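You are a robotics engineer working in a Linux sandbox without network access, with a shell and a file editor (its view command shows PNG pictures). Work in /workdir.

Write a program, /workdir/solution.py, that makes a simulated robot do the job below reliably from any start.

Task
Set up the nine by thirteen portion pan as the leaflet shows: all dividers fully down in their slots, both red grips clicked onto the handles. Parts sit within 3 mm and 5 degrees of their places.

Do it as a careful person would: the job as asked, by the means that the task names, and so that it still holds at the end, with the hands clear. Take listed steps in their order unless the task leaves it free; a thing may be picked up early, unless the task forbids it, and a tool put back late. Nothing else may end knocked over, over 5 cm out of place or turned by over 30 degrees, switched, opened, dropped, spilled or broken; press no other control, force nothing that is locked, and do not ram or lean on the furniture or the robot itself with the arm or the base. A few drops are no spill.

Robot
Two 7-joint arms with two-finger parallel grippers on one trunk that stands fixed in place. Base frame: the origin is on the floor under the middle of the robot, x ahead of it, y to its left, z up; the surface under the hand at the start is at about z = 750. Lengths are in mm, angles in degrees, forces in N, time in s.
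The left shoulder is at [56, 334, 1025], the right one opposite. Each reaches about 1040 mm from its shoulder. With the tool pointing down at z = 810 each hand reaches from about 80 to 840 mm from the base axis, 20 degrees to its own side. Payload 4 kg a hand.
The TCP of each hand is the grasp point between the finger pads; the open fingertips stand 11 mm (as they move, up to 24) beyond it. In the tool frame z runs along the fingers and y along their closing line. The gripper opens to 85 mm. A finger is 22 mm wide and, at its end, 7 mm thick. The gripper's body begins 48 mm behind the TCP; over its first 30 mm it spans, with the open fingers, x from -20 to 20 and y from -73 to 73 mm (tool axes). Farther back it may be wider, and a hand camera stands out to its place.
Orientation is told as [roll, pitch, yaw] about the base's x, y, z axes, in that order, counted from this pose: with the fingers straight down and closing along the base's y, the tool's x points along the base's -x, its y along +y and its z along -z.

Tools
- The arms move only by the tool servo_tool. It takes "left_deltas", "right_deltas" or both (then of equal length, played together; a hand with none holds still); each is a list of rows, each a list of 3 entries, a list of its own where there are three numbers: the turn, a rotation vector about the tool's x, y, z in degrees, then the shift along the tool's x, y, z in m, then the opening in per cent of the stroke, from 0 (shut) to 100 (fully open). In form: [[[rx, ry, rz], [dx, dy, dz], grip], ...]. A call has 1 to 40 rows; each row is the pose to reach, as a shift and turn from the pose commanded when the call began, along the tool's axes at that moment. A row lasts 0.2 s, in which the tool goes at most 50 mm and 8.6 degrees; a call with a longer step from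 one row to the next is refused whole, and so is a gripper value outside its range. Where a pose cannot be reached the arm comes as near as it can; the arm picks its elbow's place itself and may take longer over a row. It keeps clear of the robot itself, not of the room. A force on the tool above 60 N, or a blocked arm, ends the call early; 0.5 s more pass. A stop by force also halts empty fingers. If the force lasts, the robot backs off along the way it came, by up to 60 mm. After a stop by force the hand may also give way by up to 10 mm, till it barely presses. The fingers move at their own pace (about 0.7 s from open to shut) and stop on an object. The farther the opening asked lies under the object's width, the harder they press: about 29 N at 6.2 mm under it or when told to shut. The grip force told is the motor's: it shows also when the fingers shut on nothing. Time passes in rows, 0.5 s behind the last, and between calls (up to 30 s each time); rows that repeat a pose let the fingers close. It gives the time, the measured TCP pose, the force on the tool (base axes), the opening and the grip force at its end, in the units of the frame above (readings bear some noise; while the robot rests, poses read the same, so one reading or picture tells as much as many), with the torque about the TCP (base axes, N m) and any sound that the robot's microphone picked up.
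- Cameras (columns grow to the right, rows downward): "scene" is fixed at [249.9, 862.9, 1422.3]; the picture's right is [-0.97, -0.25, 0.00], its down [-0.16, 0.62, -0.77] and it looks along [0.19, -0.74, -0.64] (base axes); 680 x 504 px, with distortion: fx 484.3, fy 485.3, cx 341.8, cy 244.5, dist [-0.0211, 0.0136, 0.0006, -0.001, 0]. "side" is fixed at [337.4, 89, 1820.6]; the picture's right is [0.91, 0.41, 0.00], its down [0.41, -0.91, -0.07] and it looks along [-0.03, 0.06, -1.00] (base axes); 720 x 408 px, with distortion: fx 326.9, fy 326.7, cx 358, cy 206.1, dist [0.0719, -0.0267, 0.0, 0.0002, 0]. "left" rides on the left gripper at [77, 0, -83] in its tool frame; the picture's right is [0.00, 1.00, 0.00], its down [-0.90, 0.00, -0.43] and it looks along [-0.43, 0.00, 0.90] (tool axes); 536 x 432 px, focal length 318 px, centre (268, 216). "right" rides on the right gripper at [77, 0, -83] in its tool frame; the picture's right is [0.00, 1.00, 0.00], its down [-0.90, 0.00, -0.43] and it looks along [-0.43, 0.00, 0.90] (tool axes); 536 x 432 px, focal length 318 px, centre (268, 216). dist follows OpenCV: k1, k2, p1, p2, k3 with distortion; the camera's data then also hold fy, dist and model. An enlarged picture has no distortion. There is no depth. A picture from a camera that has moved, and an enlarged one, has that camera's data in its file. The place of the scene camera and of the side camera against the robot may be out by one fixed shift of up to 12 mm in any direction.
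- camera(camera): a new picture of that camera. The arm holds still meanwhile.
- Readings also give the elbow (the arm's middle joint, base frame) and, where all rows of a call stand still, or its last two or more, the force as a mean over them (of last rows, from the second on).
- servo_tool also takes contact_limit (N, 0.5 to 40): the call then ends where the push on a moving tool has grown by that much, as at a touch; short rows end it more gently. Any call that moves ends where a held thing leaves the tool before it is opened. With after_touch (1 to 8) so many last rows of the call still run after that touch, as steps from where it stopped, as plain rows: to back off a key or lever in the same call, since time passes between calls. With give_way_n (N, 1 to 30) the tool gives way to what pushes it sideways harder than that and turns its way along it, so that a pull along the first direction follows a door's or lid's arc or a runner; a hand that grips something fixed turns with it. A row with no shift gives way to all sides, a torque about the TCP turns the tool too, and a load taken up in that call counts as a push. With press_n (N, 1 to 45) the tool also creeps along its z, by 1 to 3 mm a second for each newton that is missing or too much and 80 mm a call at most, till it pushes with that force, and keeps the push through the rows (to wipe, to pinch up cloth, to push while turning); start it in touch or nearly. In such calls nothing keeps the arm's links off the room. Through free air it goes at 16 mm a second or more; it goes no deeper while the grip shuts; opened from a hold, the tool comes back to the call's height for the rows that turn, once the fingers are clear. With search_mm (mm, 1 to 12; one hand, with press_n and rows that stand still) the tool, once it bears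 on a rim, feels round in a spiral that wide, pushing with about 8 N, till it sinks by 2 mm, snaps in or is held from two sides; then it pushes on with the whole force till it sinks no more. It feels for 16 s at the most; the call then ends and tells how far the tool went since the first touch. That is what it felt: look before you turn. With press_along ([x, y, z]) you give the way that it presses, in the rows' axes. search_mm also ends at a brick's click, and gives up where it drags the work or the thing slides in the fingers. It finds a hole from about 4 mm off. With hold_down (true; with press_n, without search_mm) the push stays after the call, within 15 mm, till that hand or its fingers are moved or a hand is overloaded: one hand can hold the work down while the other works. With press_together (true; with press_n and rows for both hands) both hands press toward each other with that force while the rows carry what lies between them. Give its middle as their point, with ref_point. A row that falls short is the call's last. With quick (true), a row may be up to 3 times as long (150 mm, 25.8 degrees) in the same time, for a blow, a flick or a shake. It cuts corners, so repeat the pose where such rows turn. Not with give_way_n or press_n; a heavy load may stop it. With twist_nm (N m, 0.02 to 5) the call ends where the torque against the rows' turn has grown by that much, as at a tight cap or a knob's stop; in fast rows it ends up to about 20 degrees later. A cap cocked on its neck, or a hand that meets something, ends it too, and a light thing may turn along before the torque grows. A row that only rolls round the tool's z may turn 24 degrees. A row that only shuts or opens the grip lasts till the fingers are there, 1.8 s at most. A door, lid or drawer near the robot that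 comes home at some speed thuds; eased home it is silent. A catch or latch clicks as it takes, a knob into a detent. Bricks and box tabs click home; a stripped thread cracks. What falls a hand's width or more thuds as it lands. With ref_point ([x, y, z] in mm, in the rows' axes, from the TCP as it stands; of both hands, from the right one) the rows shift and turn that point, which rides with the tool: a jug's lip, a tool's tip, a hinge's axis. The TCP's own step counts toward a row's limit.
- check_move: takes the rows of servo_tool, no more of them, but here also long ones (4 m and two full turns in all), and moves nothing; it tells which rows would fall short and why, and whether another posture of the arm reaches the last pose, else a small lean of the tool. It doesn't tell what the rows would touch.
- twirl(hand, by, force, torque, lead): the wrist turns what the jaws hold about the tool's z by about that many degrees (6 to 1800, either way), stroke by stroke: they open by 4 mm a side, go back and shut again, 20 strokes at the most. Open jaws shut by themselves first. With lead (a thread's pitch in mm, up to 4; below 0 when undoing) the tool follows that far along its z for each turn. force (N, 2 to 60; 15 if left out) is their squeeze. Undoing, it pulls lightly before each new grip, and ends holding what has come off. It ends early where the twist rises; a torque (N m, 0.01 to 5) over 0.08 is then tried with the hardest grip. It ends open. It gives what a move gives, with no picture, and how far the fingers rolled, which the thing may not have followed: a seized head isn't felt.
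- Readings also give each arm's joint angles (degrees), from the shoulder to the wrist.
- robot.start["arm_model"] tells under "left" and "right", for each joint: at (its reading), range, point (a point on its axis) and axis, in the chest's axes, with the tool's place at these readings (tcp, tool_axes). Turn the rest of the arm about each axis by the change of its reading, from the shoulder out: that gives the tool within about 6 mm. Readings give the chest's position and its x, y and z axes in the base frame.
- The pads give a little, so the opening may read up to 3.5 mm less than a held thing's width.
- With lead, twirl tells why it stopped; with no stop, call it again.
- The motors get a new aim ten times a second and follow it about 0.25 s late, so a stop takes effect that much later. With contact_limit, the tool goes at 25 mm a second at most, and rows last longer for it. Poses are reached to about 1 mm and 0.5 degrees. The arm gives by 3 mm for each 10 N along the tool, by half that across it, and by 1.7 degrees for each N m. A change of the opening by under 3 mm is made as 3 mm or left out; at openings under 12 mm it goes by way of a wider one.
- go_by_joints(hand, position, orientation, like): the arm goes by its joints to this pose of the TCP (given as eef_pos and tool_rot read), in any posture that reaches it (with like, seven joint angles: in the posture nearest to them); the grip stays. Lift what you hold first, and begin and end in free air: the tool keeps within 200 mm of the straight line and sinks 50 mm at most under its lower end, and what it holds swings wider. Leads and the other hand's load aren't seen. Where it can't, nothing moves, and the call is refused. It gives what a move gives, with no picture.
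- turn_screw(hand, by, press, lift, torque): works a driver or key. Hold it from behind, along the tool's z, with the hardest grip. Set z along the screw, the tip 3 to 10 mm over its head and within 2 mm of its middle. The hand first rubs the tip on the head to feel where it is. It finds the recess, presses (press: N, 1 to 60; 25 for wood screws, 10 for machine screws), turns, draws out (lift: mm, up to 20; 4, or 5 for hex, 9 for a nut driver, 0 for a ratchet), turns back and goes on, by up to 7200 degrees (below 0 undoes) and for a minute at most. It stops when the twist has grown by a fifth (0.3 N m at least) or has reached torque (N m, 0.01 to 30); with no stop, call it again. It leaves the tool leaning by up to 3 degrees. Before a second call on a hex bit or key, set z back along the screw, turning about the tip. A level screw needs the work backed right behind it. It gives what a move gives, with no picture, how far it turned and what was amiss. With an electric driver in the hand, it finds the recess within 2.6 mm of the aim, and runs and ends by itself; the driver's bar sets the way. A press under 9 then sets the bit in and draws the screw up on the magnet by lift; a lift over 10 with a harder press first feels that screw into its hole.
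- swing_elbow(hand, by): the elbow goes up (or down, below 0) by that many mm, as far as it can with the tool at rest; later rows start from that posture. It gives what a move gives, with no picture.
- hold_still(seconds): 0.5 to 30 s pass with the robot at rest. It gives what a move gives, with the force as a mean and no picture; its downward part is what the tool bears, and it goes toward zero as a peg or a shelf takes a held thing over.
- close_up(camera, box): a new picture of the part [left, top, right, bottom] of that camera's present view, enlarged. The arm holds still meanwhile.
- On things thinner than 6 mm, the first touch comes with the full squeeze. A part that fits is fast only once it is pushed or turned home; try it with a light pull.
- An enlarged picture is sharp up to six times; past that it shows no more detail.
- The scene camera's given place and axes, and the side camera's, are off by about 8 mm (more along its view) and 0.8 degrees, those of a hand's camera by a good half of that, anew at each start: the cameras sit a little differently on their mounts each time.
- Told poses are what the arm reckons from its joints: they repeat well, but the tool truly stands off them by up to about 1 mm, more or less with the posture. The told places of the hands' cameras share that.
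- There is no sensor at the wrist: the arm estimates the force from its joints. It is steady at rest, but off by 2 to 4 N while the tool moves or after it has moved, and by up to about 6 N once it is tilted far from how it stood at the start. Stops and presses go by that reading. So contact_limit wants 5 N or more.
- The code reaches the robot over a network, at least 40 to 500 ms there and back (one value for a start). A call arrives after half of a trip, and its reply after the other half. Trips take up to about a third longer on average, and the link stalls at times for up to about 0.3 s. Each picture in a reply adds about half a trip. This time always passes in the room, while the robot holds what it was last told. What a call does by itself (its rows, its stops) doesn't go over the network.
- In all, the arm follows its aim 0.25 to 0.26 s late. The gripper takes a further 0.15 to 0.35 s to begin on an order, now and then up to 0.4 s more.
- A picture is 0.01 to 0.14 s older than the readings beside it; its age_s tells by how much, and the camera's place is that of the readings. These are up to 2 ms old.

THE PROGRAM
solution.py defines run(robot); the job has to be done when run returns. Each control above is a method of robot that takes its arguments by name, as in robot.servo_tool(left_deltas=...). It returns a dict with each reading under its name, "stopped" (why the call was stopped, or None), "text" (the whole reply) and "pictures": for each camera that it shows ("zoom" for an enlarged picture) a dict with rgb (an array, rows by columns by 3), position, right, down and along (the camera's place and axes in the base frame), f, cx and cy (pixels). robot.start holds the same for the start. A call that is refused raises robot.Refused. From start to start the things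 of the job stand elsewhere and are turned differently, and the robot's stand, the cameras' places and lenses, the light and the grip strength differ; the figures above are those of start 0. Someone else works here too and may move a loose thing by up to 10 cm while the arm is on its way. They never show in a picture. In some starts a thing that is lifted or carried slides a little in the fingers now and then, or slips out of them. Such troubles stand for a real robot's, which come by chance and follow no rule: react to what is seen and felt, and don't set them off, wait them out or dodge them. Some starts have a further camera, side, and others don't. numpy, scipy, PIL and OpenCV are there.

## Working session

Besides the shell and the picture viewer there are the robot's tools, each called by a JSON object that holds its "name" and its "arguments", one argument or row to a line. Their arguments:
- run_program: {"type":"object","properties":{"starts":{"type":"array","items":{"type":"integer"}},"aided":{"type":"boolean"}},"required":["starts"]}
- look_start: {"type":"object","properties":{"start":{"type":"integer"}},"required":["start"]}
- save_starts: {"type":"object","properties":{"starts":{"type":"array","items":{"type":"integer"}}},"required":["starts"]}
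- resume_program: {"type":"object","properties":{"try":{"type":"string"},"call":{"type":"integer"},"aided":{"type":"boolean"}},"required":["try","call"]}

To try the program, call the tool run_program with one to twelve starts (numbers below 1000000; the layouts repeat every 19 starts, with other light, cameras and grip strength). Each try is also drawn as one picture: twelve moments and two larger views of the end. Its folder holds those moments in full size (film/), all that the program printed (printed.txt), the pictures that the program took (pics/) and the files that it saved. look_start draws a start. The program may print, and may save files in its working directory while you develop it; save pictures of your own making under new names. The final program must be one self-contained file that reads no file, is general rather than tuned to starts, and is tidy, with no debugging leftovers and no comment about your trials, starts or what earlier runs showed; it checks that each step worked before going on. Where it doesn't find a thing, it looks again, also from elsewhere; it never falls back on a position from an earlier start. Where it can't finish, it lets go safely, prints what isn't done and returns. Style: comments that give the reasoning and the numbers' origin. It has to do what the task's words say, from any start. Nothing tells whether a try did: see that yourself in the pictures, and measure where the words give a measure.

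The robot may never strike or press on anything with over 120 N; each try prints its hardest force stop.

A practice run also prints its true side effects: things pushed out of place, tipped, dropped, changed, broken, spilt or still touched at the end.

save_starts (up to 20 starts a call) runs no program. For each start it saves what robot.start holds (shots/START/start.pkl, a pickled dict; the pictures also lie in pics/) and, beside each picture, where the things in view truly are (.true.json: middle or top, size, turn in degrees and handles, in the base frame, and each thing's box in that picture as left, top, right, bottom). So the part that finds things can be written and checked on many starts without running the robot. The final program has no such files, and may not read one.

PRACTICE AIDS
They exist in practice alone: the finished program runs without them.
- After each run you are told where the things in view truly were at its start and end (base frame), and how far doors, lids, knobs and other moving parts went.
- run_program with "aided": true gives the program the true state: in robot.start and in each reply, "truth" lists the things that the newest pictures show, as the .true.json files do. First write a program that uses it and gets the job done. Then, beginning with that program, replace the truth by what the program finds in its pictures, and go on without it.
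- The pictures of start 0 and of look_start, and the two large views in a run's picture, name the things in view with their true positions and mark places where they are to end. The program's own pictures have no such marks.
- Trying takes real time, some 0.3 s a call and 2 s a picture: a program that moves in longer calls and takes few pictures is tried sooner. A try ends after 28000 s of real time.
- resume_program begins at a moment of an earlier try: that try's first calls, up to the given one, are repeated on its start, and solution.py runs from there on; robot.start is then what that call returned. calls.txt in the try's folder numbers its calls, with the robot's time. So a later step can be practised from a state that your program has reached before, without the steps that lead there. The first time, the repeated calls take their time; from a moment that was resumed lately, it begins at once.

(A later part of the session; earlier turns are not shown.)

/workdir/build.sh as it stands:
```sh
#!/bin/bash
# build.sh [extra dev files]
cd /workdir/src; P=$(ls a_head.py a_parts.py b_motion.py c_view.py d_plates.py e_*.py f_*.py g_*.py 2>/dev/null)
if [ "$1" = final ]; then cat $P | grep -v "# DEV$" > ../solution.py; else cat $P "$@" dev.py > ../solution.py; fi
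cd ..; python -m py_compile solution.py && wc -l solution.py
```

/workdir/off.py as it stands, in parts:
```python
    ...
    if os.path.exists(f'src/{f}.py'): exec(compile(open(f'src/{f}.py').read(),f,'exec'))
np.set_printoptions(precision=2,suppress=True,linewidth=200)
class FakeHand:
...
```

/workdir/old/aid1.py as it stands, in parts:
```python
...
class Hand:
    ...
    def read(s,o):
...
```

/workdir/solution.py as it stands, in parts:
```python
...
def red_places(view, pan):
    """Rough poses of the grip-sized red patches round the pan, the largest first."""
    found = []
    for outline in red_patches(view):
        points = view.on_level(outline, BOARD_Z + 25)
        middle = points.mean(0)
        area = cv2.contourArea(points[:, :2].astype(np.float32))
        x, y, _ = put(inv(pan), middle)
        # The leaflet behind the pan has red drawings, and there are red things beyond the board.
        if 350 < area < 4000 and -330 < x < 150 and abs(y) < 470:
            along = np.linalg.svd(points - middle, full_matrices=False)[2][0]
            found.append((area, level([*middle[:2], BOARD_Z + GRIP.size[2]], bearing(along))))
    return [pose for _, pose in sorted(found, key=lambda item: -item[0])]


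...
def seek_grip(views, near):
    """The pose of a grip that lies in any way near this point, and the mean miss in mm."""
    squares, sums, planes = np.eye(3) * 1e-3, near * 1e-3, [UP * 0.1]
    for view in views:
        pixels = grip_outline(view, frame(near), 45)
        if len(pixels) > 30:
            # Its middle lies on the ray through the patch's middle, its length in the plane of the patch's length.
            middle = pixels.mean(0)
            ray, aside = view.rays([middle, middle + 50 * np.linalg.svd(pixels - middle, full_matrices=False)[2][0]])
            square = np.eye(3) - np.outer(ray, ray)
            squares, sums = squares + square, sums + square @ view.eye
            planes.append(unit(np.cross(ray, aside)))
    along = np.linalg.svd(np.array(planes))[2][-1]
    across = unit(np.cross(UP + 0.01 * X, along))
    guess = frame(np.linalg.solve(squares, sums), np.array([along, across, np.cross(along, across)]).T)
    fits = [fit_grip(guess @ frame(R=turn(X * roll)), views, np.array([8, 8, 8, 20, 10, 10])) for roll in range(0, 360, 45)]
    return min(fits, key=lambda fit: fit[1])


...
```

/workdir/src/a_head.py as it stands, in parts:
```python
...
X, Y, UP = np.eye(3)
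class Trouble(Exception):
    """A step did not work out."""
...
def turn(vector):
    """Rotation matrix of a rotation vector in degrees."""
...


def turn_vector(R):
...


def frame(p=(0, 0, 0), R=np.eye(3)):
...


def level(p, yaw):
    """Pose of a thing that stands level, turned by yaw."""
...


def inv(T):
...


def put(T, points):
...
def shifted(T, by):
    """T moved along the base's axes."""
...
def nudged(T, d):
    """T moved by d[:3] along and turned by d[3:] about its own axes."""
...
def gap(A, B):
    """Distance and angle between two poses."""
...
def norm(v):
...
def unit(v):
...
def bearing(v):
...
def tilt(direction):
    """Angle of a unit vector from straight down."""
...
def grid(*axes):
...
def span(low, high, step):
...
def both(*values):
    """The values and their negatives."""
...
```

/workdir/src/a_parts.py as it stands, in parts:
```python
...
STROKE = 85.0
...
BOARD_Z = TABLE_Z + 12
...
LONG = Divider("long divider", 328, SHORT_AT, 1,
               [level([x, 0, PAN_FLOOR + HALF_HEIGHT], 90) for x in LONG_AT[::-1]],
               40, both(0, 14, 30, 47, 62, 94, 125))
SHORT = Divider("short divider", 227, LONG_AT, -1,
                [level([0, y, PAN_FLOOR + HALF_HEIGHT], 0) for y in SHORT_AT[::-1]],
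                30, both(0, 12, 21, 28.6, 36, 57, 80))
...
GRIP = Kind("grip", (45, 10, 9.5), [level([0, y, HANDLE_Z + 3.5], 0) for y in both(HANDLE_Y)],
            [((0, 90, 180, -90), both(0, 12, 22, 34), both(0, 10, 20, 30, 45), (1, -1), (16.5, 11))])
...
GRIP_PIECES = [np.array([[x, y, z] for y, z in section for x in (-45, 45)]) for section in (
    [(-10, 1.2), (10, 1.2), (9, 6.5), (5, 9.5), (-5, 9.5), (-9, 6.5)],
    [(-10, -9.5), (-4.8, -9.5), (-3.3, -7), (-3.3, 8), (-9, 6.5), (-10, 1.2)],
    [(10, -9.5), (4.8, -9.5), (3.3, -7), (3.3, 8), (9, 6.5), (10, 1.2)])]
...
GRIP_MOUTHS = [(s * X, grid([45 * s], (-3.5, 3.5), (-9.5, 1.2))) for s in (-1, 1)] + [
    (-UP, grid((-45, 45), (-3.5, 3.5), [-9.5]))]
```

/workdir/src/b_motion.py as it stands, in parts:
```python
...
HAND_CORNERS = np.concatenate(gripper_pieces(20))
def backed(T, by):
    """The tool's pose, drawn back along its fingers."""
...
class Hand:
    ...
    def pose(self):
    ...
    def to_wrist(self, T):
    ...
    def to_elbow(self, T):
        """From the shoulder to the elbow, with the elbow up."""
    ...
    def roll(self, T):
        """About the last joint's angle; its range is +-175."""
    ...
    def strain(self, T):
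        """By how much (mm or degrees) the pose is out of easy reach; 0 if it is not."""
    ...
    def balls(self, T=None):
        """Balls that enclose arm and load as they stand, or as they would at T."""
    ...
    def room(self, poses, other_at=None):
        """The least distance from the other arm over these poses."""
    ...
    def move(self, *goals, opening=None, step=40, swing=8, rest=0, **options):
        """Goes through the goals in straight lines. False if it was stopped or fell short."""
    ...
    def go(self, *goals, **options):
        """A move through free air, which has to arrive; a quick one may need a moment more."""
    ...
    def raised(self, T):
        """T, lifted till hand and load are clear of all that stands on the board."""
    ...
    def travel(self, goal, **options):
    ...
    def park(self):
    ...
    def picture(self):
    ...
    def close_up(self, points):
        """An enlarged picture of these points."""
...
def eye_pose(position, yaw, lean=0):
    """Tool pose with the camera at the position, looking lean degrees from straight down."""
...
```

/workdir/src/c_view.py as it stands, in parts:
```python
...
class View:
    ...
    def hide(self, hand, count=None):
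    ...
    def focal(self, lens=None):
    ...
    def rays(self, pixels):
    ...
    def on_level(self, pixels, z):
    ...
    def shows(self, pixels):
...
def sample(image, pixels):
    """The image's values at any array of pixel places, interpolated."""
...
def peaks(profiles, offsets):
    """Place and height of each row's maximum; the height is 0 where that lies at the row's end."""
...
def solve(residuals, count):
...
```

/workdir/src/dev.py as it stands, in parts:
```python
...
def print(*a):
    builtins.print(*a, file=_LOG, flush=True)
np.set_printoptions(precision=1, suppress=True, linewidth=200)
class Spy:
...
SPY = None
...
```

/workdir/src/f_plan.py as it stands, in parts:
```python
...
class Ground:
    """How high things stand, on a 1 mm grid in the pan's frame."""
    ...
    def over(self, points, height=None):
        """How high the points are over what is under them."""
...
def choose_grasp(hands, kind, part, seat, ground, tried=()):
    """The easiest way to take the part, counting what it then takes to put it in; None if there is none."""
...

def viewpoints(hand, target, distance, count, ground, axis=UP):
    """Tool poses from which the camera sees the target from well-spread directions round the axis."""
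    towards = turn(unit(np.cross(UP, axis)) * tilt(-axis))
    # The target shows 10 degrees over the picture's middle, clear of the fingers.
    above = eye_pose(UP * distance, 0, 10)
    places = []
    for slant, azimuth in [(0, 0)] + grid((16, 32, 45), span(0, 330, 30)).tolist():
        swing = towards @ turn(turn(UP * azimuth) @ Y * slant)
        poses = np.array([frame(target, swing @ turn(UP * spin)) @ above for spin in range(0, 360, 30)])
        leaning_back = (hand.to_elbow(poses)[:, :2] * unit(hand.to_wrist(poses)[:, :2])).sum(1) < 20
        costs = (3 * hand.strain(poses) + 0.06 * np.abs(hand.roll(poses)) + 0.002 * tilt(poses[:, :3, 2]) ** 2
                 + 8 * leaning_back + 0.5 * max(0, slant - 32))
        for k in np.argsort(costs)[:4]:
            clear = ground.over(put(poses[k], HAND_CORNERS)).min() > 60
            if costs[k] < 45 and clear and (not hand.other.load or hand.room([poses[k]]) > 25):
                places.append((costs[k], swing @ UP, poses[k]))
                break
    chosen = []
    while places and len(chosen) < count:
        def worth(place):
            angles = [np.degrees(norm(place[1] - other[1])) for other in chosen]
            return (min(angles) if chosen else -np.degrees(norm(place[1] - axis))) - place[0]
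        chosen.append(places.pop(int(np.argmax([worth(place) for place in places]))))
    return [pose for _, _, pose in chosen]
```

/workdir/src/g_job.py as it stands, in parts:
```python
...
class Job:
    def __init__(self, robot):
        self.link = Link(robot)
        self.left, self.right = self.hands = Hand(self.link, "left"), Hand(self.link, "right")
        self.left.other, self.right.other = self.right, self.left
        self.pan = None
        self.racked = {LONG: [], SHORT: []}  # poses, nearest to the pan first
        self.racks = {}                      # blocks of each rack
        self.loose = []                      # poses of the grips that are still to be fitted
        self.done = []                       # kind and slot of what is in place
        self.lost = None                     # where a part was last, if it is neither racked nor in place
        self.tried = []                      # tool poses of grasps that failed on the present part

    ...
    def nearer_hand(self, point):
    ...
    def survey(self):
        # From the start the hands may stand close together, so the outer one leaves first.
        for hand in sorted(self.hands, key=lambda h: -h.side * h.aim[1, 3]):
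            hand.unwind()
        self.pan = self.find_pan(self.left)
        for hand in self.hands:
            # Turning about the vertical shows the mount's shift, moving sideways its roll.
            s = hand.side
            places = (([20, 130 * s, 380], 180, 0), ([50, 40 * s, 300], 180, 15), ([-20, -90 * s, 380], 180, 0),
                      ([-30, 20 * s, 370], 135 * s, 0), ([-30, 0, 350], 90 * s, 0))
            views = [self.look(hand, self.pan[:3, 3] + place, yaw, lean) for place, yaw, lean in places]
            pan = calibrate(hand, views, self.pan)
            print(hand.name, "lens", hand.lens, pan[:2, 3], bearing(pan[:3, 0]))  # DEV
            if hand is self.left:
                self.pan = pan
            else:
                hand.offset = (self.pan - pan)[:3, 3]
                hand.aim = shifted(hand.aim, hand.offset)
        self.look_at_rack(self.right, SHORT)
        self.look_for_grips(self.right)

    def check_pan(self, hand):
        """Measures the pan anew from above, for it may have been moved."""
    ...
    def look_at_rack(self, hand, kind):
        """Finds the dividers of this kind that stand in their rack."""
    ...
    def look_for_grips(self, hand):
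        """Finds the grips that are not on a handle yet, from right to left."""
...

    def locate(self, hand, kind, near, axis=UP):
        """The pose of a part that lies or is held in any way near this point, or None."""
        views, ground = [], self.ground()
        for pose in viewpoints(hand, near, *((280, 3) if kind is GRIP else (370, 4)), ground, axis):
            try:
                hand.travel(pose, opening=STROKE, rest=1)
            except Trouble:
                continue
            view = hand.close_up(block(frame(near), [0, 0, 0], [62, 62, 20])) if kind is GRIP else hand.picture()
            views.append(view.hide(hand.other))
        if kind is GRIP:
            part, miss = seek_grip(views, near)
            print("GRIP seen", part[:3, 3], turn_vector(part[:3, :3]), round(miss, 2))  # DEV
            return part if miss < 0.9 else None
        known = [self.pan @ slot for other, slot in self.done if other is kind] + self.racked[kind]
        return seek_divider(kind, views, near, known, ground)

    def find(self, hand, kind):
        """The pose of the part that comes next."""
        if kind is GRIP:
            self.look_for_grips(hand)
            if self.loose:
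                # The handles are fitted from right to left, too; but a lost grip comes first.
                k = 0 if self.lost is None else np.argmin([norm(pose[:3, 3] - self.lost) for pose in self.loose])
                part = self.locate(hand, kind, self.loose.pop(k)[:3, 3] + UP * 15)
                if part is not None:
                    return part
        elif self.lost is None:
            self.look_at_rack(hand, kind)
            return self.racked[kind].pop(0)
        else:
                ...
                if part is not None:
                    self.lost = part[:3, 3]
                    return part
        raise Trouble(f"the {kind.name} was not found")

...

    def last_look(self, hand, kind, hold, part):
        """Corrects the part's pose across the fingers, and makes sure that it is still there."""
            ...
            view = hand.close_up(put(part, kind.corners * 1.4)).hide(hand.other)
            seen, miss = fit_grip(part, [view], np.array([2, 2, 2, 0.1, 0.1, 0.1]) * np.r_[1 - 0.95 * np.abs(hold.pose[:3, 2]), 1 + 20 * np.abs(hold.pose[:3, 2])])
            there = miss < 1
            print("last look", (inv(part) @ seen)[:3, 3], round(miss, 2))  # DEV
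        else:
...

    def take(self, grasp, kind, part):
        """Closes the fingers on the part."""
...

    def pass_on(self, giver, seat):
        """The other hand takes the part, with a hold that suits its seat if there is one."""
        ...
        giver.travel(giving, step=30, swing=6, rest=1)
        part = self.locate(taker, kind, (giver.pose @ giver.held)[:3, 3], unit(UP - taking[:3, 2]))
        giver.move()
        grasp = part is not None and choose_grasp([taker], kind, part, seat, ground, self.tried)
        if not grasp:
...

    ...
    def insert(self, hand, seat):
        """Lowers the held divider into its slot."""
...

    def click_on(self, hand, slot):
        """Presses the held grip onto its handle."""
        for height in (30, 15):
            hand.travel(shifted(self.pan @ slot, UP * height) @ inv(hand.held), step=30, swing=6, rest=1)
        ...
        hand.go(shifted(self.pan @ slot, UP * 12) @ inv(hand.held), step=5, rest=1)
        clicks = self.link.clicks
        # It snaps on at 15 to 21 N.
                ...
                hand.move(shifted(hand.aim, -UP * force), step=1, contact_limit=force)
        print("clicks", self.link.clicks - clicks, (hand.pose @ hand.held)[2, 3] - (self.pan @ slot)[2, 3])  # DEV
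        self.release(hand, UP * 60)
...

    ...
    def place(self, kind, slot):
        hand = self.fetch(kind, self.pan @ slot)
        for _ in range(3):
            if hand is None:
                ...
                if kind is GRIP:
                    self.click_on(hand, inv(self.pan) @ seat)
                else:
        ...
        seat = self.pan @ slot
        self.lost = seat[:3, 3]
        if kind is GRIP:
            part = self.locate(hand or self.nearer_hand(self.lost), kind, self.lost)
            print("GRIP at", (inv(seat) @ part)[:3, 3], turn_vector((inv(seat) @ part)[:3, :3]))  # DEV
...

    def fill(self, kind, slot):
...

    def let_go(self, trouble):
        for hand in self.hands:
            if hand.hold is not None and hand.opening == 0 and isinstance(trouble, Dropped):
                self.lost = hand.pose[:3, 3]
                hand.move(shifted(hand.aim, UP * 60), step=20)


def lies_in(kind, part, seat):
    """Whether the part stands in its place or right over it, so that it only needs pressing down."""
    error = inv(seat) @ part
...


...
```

View /workdir/v/a.png

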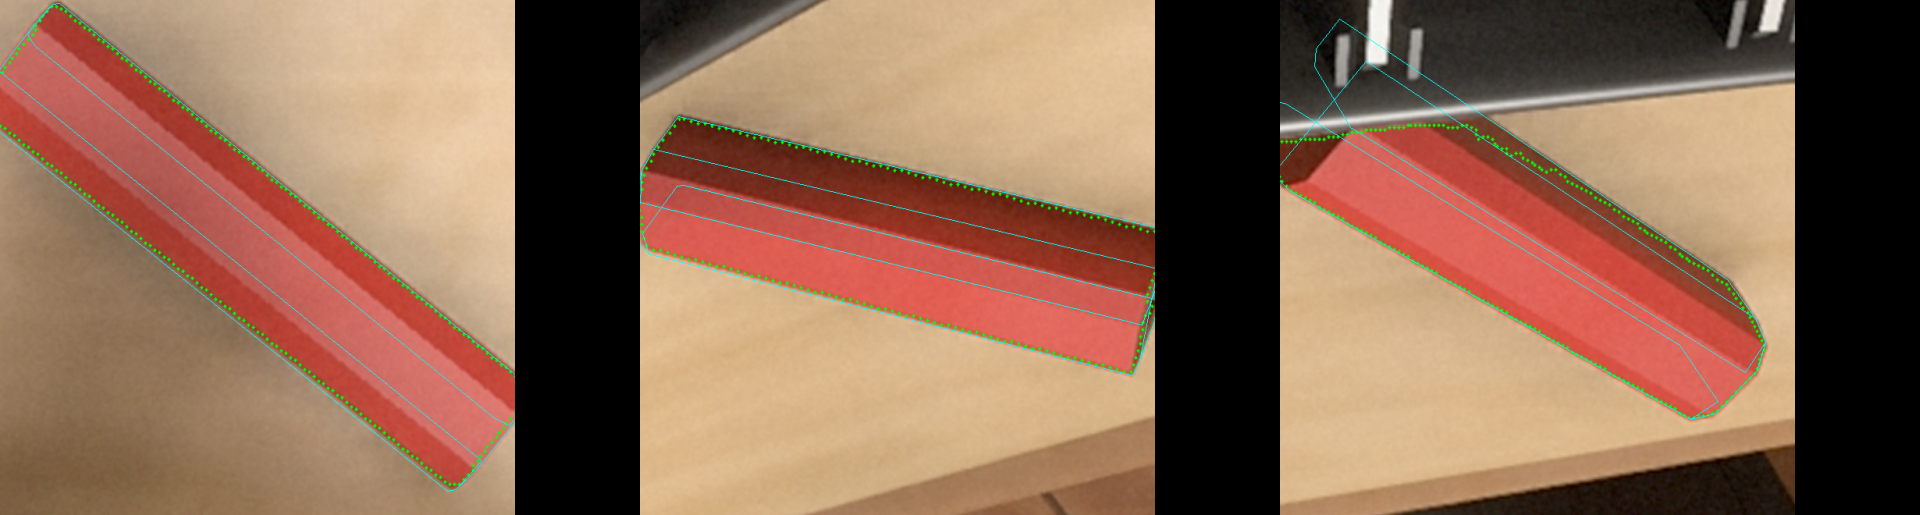

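```bash
cd /workdir; cat > src/e_grips.py <<'E'


# ---------------------------------------------------------------- the red grips

def is_red(rgb):
    """Green over red is under 0.33 on a grip, and over 0.55 on wood and floor."""
    return rgb[..., 1:].max(-1) < 0.46 * rgb[..., 0] - 3


@functools.lru_cache(8)
def red_patches(view):
    """Outlines (pixels) of the red patches, each set onto the steepest change of colour."""
    rgb = cv2.GaussianBlur(view.rgb, (0, 0), 0.8)
    redness = np.sqrt(rgb[..., 0] + 4) - np.sqrt(rgb[..., 1] + 4)
    red = cv2.morphologyEx(is_red(rgb).astype(np.uint8), cv2.MORPH_OPEN, np.ones((3, 3), np.uint8))
    patches, offsets = [], span(-3.5, 3.5, 0.5)
    for outline in cv2.findContours(red, cv2.RETR_EXTERNAL, cv2.CHAIN_APPROX_NONE)[0]:
        if len(outline) > 30:
            pixels = outline[:, 0].astype(float)
            outward = unit(np.roll(pixels, 3, 0) - np.roll(pixels, -3, 0))[:, ::-1] * [1, -1]
            profiles = sample(redness, pixels[:, None] + offsets[:, None] * outward[:, None])
            patches.append(pixels + peaks(-np.gradient(profiles, axis=1), offsets)[0][:, None] * outward)
    return patches


def red_places(view, pan):
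    """Rough poses of the grip-sized red patches round the pan, the largest first."""
    found = []
    for outline in red_patches(view):
        points = view.on_level(outline, BOARD_Z + 25)
        middle = points.mean(0)
        area = cv2.contourArea(points[:, :2].astype(np.float32))
        x, y, _ = put(inv(pan), middle)
        # The leaflet behind the pan has red drawings, and there are red things beyond the board.
        if 350 < area < 4500 and -330 < x < 150 and abs(y) < 470:
            along = np.linalg.svd(points - middle, full_matrices=False)[2][0]
            found.append((area, level([*middle[:2], BOARD_Z + GRIP.size[2]], bearing(along))))
    return [pose for _, pose in sorted(found, key=lambda item: -item[0])]


def outside(corners, pixels):
    """How far each pixel lies outside the convex hull of the corners; below 0 inside."""
    corners = corners[cv2.convexHull(corners.astype(np.float32), returnPoints=False)[:, 0]]
    normals = unit(np.roll(corners, -1, 0) - corners)[:, ::-1] * [1, -1]
    return (pixels @ normals.T - (corners * normals).sum(1)).max(1)


def outside_grip(view, pose, pixels):
    """How far (mm) each pixel lies outside the red of a grip at this pose; its channel may look red or black."""
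    distance = np.min([outside(view.pixels(put(pose, piece)), pixels) for piece in GRIP_PIECES], 0)
    eye = put(inv(pose), view.eye)
    for facing, corners in GRIP_MOUTHS:
        if (eye - corners[0]) @ facing > 5:
            distance = np.maximum(distance, -np.maximum(outside(view.pixels(put(pose, corners)), pixels), 0))
    return distance * norm(eye) / view.focal()


def grip_outline(view, guess, reach):
    """Outline pixels of the patches that come within reach (mm) of the guessed grip, except at the fingers."""
    patches = [pixels for pixels in red_patches(view) if np.median(outside_grip(view, guess, pixels)) < reach]
    pixels = np.concatenate(patches + [np.zeros((0, 2))])
    pixels = pixels[view.shows(pixels)]
    return pixels[::len(pixels) // 200 + 1]


def fit_grip(guess, views, doubt, reach=8):
    """The grip's pose from its red outline, and the share of that outline which it explains."""
    outlines = [(view, grip_outline(view, guess, reach)) for view in views]
    if sum(len(pixels) for _, pixels in outlines) < 40:
        return guess, 0

    def misses(d):
        return np.concatenate([outside_grip(view, nudged(guess, d), pixels) for view, pixels in outlines])

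    def residuals(d):
        # An outline inside the grip's own may just be the edge of something in front of it.
        miss = misses(d)
        return np.r_[np.where(miss > 0, miss, -np.log1p(np.abs(miss))), 0.5 * d / doubt]

    d = np.zeros(6)
    for loss, scale in (("soft_l1", 1.0), ("cauchy", 0.4)):
        d = least_squares(residuals, d, loss=loss, f_scale=scale, max_nfev=20).x
    return nudged(guess, d), np.exp(-(misses(d) / 0.8) ** 2).mean()


def channel_contrast(pose, views):
    """How plainly the views show the channel where this pose has it, on the grip's end faces."""
    mouth = grid([0], both(0, 1.6), (-7, -5.5, -4, -2.5))
    solid = np.r_[grid([0], both(0, 2, 4), (4.5, 6.5)), grid([0], both(6, 7.5), (-5, -2, 1))]
    total = 0
    for view, end in itertools.product(views, (-45 * X, 45 * X)):
        pixels = [view.pixels(put(pose, points + end)) for points in (mouth, solid)]
        facing = unit(put(inv(pose), view.eye) - end) @ unit(end)
        if facing > 0.25 and all(view.shows(part).all() for part in pixels):
            inner, outer = (np.sqrt(sample(cv2.blur(view.rgb, (3, 3)), part) + 4) for part in pixels)
            colour = np.median(outer, 0)
            total += facing * np.log((norm(inner - colour).mean() + 0.2) / (norm(outer - colour).mean() + 0.2))
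    return total


def seek_grip(views, near):
    """The pose of a grip that lies in any way near this point, and the share of the outline that it explains."""
    squares, sums, planes = np.eye(3) * 1e-3, near * 1e-3, [UP * 0.1]
    for view in views:
        pixels = grip_outline(view, frame(near), 30)
        if len(pixels) > 30:
            # Its middle lies on the ray through the patch's middle, its length in the plane of the patch's length.
            middle = pixels.mean(0)
            ray, aside = view.rays([middle, middle + 50 * np.linalg.svd(pixels - middle, full_matrices=False)[2][0]])
            square = np.eye(3) - np.outer(ray, ray)
            squares, sums = squares + square, sums + square @ view.eye
            planes.append(unit(np.cross(ray, aside)))
    along = np.linalg.svd(np.array(planes))[2][-1]
    across = unit(np.cross(UP + 0.01 * X, along))
    guess = frame(np.linalg.solve(squares, sums), np.array([along, across, np.cross(along, across)]).T)
    doubt = np.array([8, 8, 8, 20, 10, 10])
    rough = max((fit_grip(guess @ frame(R=turn(X * roll)), views, doubt, 15) for roll in range(0, 360, 45)),
                key=lambda fit: fit[1])[0]
    # Its section is nearly square, so it takes the channel to tell which side is up.
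    fits = [fit_grip(rough @ frame(R=turn(X * roll)), views, doubt) for roll in range(0, 360, 90)]
    print("rolls", [(round(pose[2, 2], 1), round(share, 2), round(channel_contrast(pose, views), 2)) for pose, share in fits])  # DEV
    return max(fits, key=lambda fit: 4 * fit[1] + channel_contrast(fit[0], views))
E
sed -i '/^ims=\[\]/,$d' t8.py; sed -i 's/np.set_printoptions(precision=2,/np.set_printoptions(legacy="1.25",precision=2,/' off.py; sed -i 's/np.set_printoptions(precision=1,/np.set_printoptions(legacy="1.25", precision=1,/' src/dev.py;  python t8.py
```

```text
rolls [(-0.8, 0.75, -0.82), (0.0, 0.88, 0.1), (1.0, 0.86, 1.52), (-0.0, 0.92, -0.02)]
(370, 373, 375) [435.0, 101.0, 771.0] 0 [(0.86, 2), (0.88, 88), (0.68, 179), (0.92, -90)] [-0.1 -0.6 -1.6  2.4  0.2 -0.4] 0.86 2.9
rolls [(1.0, 0.84, 1.07), (0.1, 0.68, -0.12), (-1.0, 0.77, -0.03), (-0.1, 0.75, 0.14)]
(386, 388, 390) [475.0, 37.0, 771.0] 0 [(0.84, -1), (0.68, 85), (0.77, 179), (0.75, -87)] [ 0.4 -1.1 -0.3 -1.1  0.1 -0.2] 0.84 2.1
rolls [(-0.1, 0.86, 0.0), (-1.0, 0.65, 0.34), (-0.0, 0.89, -0.18), (1.0, 0.81, 1.52)]
(397, 399, 401) [475.0, 37.0, 771.0] 0 [(0.81, 1), (0.87, 88), (0.64, -179), (0.89, -91)] [ 0.3 -0.7 -1.3  1.4  0.4 -0.5] 0.81 2.5
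rolls [(0.0, 0.88, 0.05), (-1.0, 0.72, 0.09), (0.0, 0.83, 0.18), (1.0, 0.81, -0.04)]
(427, 429, 431) [472.0, 221.0, 771.0] 0 [(0.81, -2), (0.88, 88), (0.72, 178), (0.83, -90)] [-0.8  0.7 -1.4 88.2  0.2  0.2] 0.88 2.3
rolls [(-0.1, 0.96, 0), (1.0, 0.83, 0), (-0.1, 0.96, 0), (-1.0, 0.5, 0)]
(405,) [475.0, 37.0, 771.0] 0 [(0.83, -3), (0.96, 93), (0.5, 177), (0.96, -93)] [  0.3  -0.9  -1.6 -96.   -0.5  -1.6] 0.96 0.8
rolls [(-0.6, 0.95, 0), (-0.8, 0.91, 0), (0.6, 0.32, 0), (0.7, 0.55, 0)]
(435,) [472.0, 221.0, 771.0] 0 [(0.77, 1), (0.93, 90), (0.51, 174), (0.93, -96)] [ -0.6   2.3   4.6 129.2   2.7  -8. ] 0.95 0.8
rolls [(-0.8, 0.83, 0), (0.0, 0.44, 0), (0.8, 0.61, 0), (0.5, 0.8, 0)]
(413, 418) [645.0, 97.0, 928.0] 4 [(0.81, -1), (0.56, 89), (0.61, -177), (0.43, -91)] [ -13.6   -5.5    0.7 -142.8    0.7   -1.7] 0.83 1.6
```

```bash
cd /workdir; python - <<'E'
p='src/e_grips.py'; s=open(p).read()
s=s.replace("return max(fits, key=lambda fit: 4 * fit[1] + channel_contrast(fit[0], views))","return max(fits, key=lambda fit: fit[1] + channel_contrast(fit[0], views) + 0.5 * (fit[0][2, 2] > 0.8))")
open(p,'w').write(s)
p='src/f_plan.py'; s=open(p).read()
a=s.index("def viewpoints(")
s=s[:a]+'''def viewpoints(hand, target, distance, wishes, ground):
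    """Tool poses from which the camera sees the target from about the wished directions, in a handy order."""
    # The target shows 10 degrees over the picture's middle, clear of the fingers.
    above, places = eye_pose(UP * distance, 0, 10), []
    theirs, radii = hand.other.balls()
    for slant, azimuth in [(0, 0)] + grid((15, 30, 42, 54), span(0, 340, 20)).tolist():
        swing = turn(turn(UP * azimuth) @ Y * slant)
        sight = target + np.outer(span(30, distance, 4), swing @ UP)
        hidden = ground.over(sight).min() < 0 or (norm(sight[:, None] - theirs[2:22]) - radii[2:22]).min() < 5
        poses = np.array([frame(target, swing @ turn(UP * spin)) @ above for spin in range(0, 360, 30)])
        leaning_back = (hand.to_elbow(poses)[:, :2] * unit(hand.to_wrist(poses)[:, :2])).sum(1) < 20
        costs = (3 * hand.strain(poses) + 0.06 * np.abs(hand.roll(poses)) + 0.002 * tilt(poses[:, :3, 2]) ** 2
                 + 6 * leaning_back + 25 * hidden)
        for k in np.argsort(costs)[:5]:
            clear = ground.over(put(poses[k], HAND_CORNERS)).min() > 50
            if costs[k] < 60 and clear and (not hand.other.load or hand.room([poses[k]]) > 30):
                places.append((costs[k], swing @ UP, poses[k]))
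                break
    chosen = []
    for wish in wishes:
        if places:
            _, direction, pose = min(places, key=lambda place: place[0] + np.degrees(norm(place[1] - unit(wish))))
            places = [place for place in places if np.degrees(norm(place[1] - direction)) > 18]
            chosen.append(pose)
    return min(itertools.permutations(chosen),
               key=lambda order: sum(gap(a, b)[1] for a, b in zip((hand.aim,) + order, order)))
'''
open(p,'w').write(s)

p='src/g_job.py'; s=open(p).read()
a=s.index("    def locate(self"); b=s.index("    def last_look(")
s=s[:a]+'''    def views_of(self, hand, kind, rough, wishes):
        """Pictures of a part at about this pose, from about the wished directions."""
        views = []
        for pose in viewpoints(hand, rough[:3, 3], 270 if kind is GRIP else 370, wishes, self.ground()):
            try:
                hand.travel(pose, opening=STROKE, rest=1)
            except Dropped:
                raise
            except Trouble:
                hand.park()
                continue
            view = hand.close_up(put(rough, kind.corners * [1.6, 3, 3])) if kind is GRIP else hand.picture()
            views.append(view.hide(hand.other))
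        if len(views) < 2:
            raise Trouble(f"the {hand.name} camera can't get near the {kind.name}")
        return views

    def locate(self, hand, kind, rough):
        """The pose of a part that lies in any way at about this pose, or None."""
        along, across = level([0, 0, 0], bearing(rough[:3, 0]))[:3, :2].T
        if kind is GRIP:
            part, share = seek_grip(self.views_of(hand, kind, rough, [UP, UP + along, UP - along]), rough[:3, 3])
            print("GRIP seen", part[:3, 3], part[:3, 2], round(share, 2))  # DEV
            return part if share > 0.4 else None
        views = self.views_of(hand, kind, rough, [UP] + [UP + 0.6 * way for way in (across, -across, along, -along)])
        known = [self.pan @ slot for other, slot in self.done if other is kind] + self.racked[kind]
        return seek_divider(kind, views, rough, known, self.ground())

    def find(self, hand, kind):
        """The pose of the part that comes next."""
        if kind is GRIP:
            self.look_for_grips(hand)
            if self.loose:
                # The handles are fitted from right to left, too; but a lost grip comes first.
                k = 0 if self.lost is None else np.argmin([gap(pose, self.lost)[0] for pose in self.loose])
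                part = self.locate(hand, kind, self.loose.pop(k))
                if part is not None:
                    return part
        elif self.lost is None:
            self.look_at_rack(hand, kind)
            return self.racked[kind].pop(0)
        else:
            places = [self.pan @ level([x, y, 0], 45) for x, y in ((-40, 0), (-80, 250), (-80, -250), (-200, 0))]
            for place in [self.lost] + places:
                part = self.locate(hand, kind, level([*place[:2, 3], BOARD_Z + 35], bearing(place[:3, 0])))
                if part is not None:
                    self.lost = part
                    return part
        raise Trouble(f"the {kind.name} was not found")

    # ---- taking

    def fetch(self, kind, seat):
        """Finds the next part and takes it; returns the hand that has it, or None if it has fallen into place."""
        expected = (self.loose if kind is GRIP else self.racked[kind])[:1]
        grasp = self.lost is None and expected and choose_grasp(self.hands, kind, expected[0], seat, Ground(self.pan, []))
        hand = grasp.hand if grasp else self.nearer_hand((seat if self.lost is None else self.lost)[:3, 3])
        for hands in (self.hands, None):
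            self.check_pan(hand)
            part = self.find(hand, kind)
            if lies_in(kind, part, seat):
                return None
            ground = self.ground(min(BOARD_Z, put(part, kind.corners)[:, 2].min() + 3))
            grasp = choose_grasp([hand] + [hand.other] * bool(hands), kind, part, seat, ground, self.tried)
            if grasp is None:
                raise Trouble(f"the {kind.name} can't be taken where it lies")
            if grasp.hand is hand:
                break
            # Each hand goes by its own camera, for the two arms' readings differ a little.
            hand = grasp.hand
            if self.lost is None and kind is not GRIP:
                self.racked[kind].insert(0, part)
        hold = grasp.hold  # DEV
        print("PICK", kind.name, hand.name, part[:3, 3], dict(roll=hold.roll, along=hold.along, lean=hold.lean, depth=hold.depth, skew=round(grasp.skew)))  # DEV
        stray = self.lost is not None
        self.take(grasp, kind, part)
        if not hand.move(hand.raised(hand.aim), step=15, rest=1, **({"contact_limit": 15} if stray else {})):
            raise Trouble(f"the {kind.name} is caught under something")
        return hand

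'''+s[b:]
s=s.replace('''            seen, miss = fit_grip(part, [view], np.array([2, 2, 2, 0.1, 0.1, 0.1]) * np.r_[1 - 0.95 * np.abs(hold.pose[:3, 2]), 1 + 20 * np.abs(hold.pose[:3, 2])])
            there = miss < 1
            print("last look", (inv(part) @ seen)[:3, 3], round(miss, 2))  # DEV''','''            # One picture tells where it is across the line of sight, and how it is turned about it.
            sight = np.abs(hold.pose[:3, 2])
            seen, share = fit_grip(part, [view], np.r_[2 - 1.95 * sight, 0.05 + 2 * sight])
            there = share > 0.4 and gap(seen, part)[0] < 8
            print("last look", (inv(part) @ seen)[:3, 3], round(share, 2))  # DEV''')
s=s.replace("        self.lost = part[:3, 3]\n        if not 0.5","        self.lost = part\n        if not 0.5")
s=s.replace("self.lost = None                     # where a part was last, if it is neither racked nor in place","self.lost = None                     # the last known pose of a part that has been moved, but is not in place")
s=s.replace('''        part = self.locate(taker, kind, (giver.pose @ giver.held)[:3, 3], unit(UP - taking[:3, 2]))
        giver.move()
''','''        part = self.locate_held(giver, taking)
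''')
s=s.replace('''    def pass_on(self''','''    def measure_grip(self, hand):
        """Measures how the grip sits in the fingers, which fix its two sides."""
        guess = hand.pose @ hand.held
        closing = np.abs(hand.held[1, :3])
        view = hand.close_up(put(guess, GRIP.corners * 1.3))
        seen, share = fit_grip(guess, [view], np.r_[[4, 1, 1] * (1 - 0.8 * closing), 0.2 + 2 * closing])
        print("in hand", (inv(guess) @ seen)[:3, 3], turn_vector((inv(guess) @ seen)[:3, :3]), round(share, 2))  # DEV
        if share > 0.3:
            hand.held = inv(hand.pose) @ seen

    def locate_held(self, giver, taking):
        """The pose of the giver's part as the other hand's camera sees it, or None."""
        kind = giver.load
        if kind is GRIP:
            self.measure_grip(giver)
        guess, towards = giver.pose @ giver.held, -taking[:3, 2]
        wishes = [towards + UP * 0.3, towards + UP + 0.7 * guess[:3, 0], towards + UP - 0.7 * guess[:3, 0], UP]
        views = self.views_of(giver.other, kind, guess, wishes)
        if kind is GRIP:
            part, share = fit_grip(guess, views, np.array([3, 3, 3, 1, 3, 3]))
            return part if share > 0.4 else None
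        return seek_divider(kind, views, guess, [], None)

    def pass_on(self''')
a=s.index("        for height in (30, 15):"); b=s.index("        clicks = self.link.clicks")
s=s[:a]+'''        hand.travel(shifted(seat, UP * 36) @ inv(hand.held), step=30, swing=6, rest=1)
        self.measure_grip(hand)
        hand.go(shifted(seat, UP * 15) @ inv(hand.held), step=5, swing=2, rest=1)
        self.measure_grip(hand)
        hand.aim = shifted(hand.aim, 0.6 * (hand.pose - hand.aim)[:3, 3])
        hand.go(shifted(seat, UP * 12) @ inv(hand.held), step=2, swing=1, rest=1)
'''+s[b:]
s=s.replace("def click_on(self, hand, slot)","def click_on(self, hand, seat)").replace("(hand.pose @ hand.held)[2, 3] - (self.pan @ slot)[2, 3])  # DEV","(hand.pose @ hand.held)[2, 3] - seat[2, 3])  # DEV").replace("self.click_on(hand, inv(self.pan) @ seat)","self.click_on(hand, seat)")
s=s.replace("        hand = self.fetch(kind, self.pan @ slot)\n","        hand = next((hand for hand in self.hands if hand.load), None) or self.fetch(kind, self.pan @ slot)\n")
s=s.replace('''        self.lost = seat[:3, 3]
        if kind is GRIP:
            part = self.locate(hand or self.nearer_hand(self.lost), kind, self.lost)''','''        self.lost = seat
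        if kind is GRIP:
            part = self.locate(hand or self.nearer_hand(seat[:3, 3]), kind, seat)''')
a=s.index("    def let_go("); b=s.index("def lies_in(")
s=s[:a]+'''    def let_go(self, trouble):
        if isinstance(trouble, Dropped):
            hand = trouble.hand
            self.lost = hand.pose @ hand.held
            hand.move(opening=hand.hold.opening)
            hand.move(backed(hand.aim, 30), shifted(backed(hand.aim, 30), UP * 40), step=20)


'''+s[b:]
s=s.replace("        self.look_at_rack(self.right, SHORT)\n        self.look_for_grips(self.right)\n","        self.look_at_rack(self.right, SHORT)\n        self.look_for_grips(self.right)\n        self.look_at_rack(self.left, LONG)\n")
open(p,'w').write(s)
E
cat > src/x_force.py <<'E'


# dev: forced drops
DROP = dict(armed=False, left=0)
def freeze(v): return dict(rgb=v.rgb.astype(np.uint8),told=v.told,f=v.f,centre=v.centre,open=v.open,lens=v.hand.lens,offset=v.hand.offset,name=v.hand.name)
_init=Job.__init__
def init(self,robot):
    global JOB,RNG
    _init(self,robot); JOB=self; RNG=np.random.default_rng(int(robot.start['pictures']['left']['rgb'].sum())+SEED)
Job.__init__=init
def arm(kind):
    DROP.update(armed=True,left=float(RNG.uniform(*RANGE[kind.name])),kind=kind)
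def hook(spy,name,kw):
    if name!='servo_tool' or not DROP['armed']: return
    h=JOB.left if 'left_deltas' in kw else JOB.right
    if h.load is not DROP['kind'] or h.other.load: return
    rows=kw[h.name+'_deltas']; last=np.zeros(3)
    for k,r in enumerate(rows):
        DROP['left']-=np.linalg.norm(np.array(r[1])*1000-last); last=np.array(r[1])*1000
        if DROP['left']<0:
            new=[list(q) for q in rows[:k+2]]; new+=[list(new[-1]) for _ in range(3)]
            for q in new[k:]: q[2]=(h.hold.width+7)/.85
            new+=[[new[-1][0],new[-1][1],0.0] for _ in range(5)]
            kw[h.name+'_deltas']=new[:40]; kw.pop('contact_limit',None); DROP['armed']=False; print('FORCED DROP row',k,'of',len(rows)); return
def dev_setup(spy): spy.hook=hook
E
cat > src/x_data.py <<'E'
SEED=0
RANGE={'long divider':(20,330),'short divider':(20,330),'grip':(20,200)}
class Got(Exception): pass
NS=[0]
def seek_divider(kind, views, rough, known, ground):
    import pickle
    pickle.dump(dict(kind=kind.name,views=[freeze(v) for v in views],rough=rough,known=known,pan=ground.pan,height=ground.height,truth=SPY.truth),open(f'seek{NS[0]}.pkl','wb')); NS[0]+=1
    raise Got
def run(robot):
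    job=Job(robot); job.survey(); n=int(RNG.integers(0,3))
    for kind,slots in ((LONG,LONG.slots[:n+1]),(SHORT,[SHORT.slots[0],SHORT.slots[2]])):
        for k,slot in enumerate(slots):
            if kind is SHORT or k==n: arm(kind)
            try: job.fill(kind,slot)
            except Got: job.lost=None
    job.fill(GRIP,GRIP.slots[0]); job.fill(GRIP,GRIP.slots[1])
E
./build.sh x_force.py x_data.py
```

```text
1727 solution.py
```

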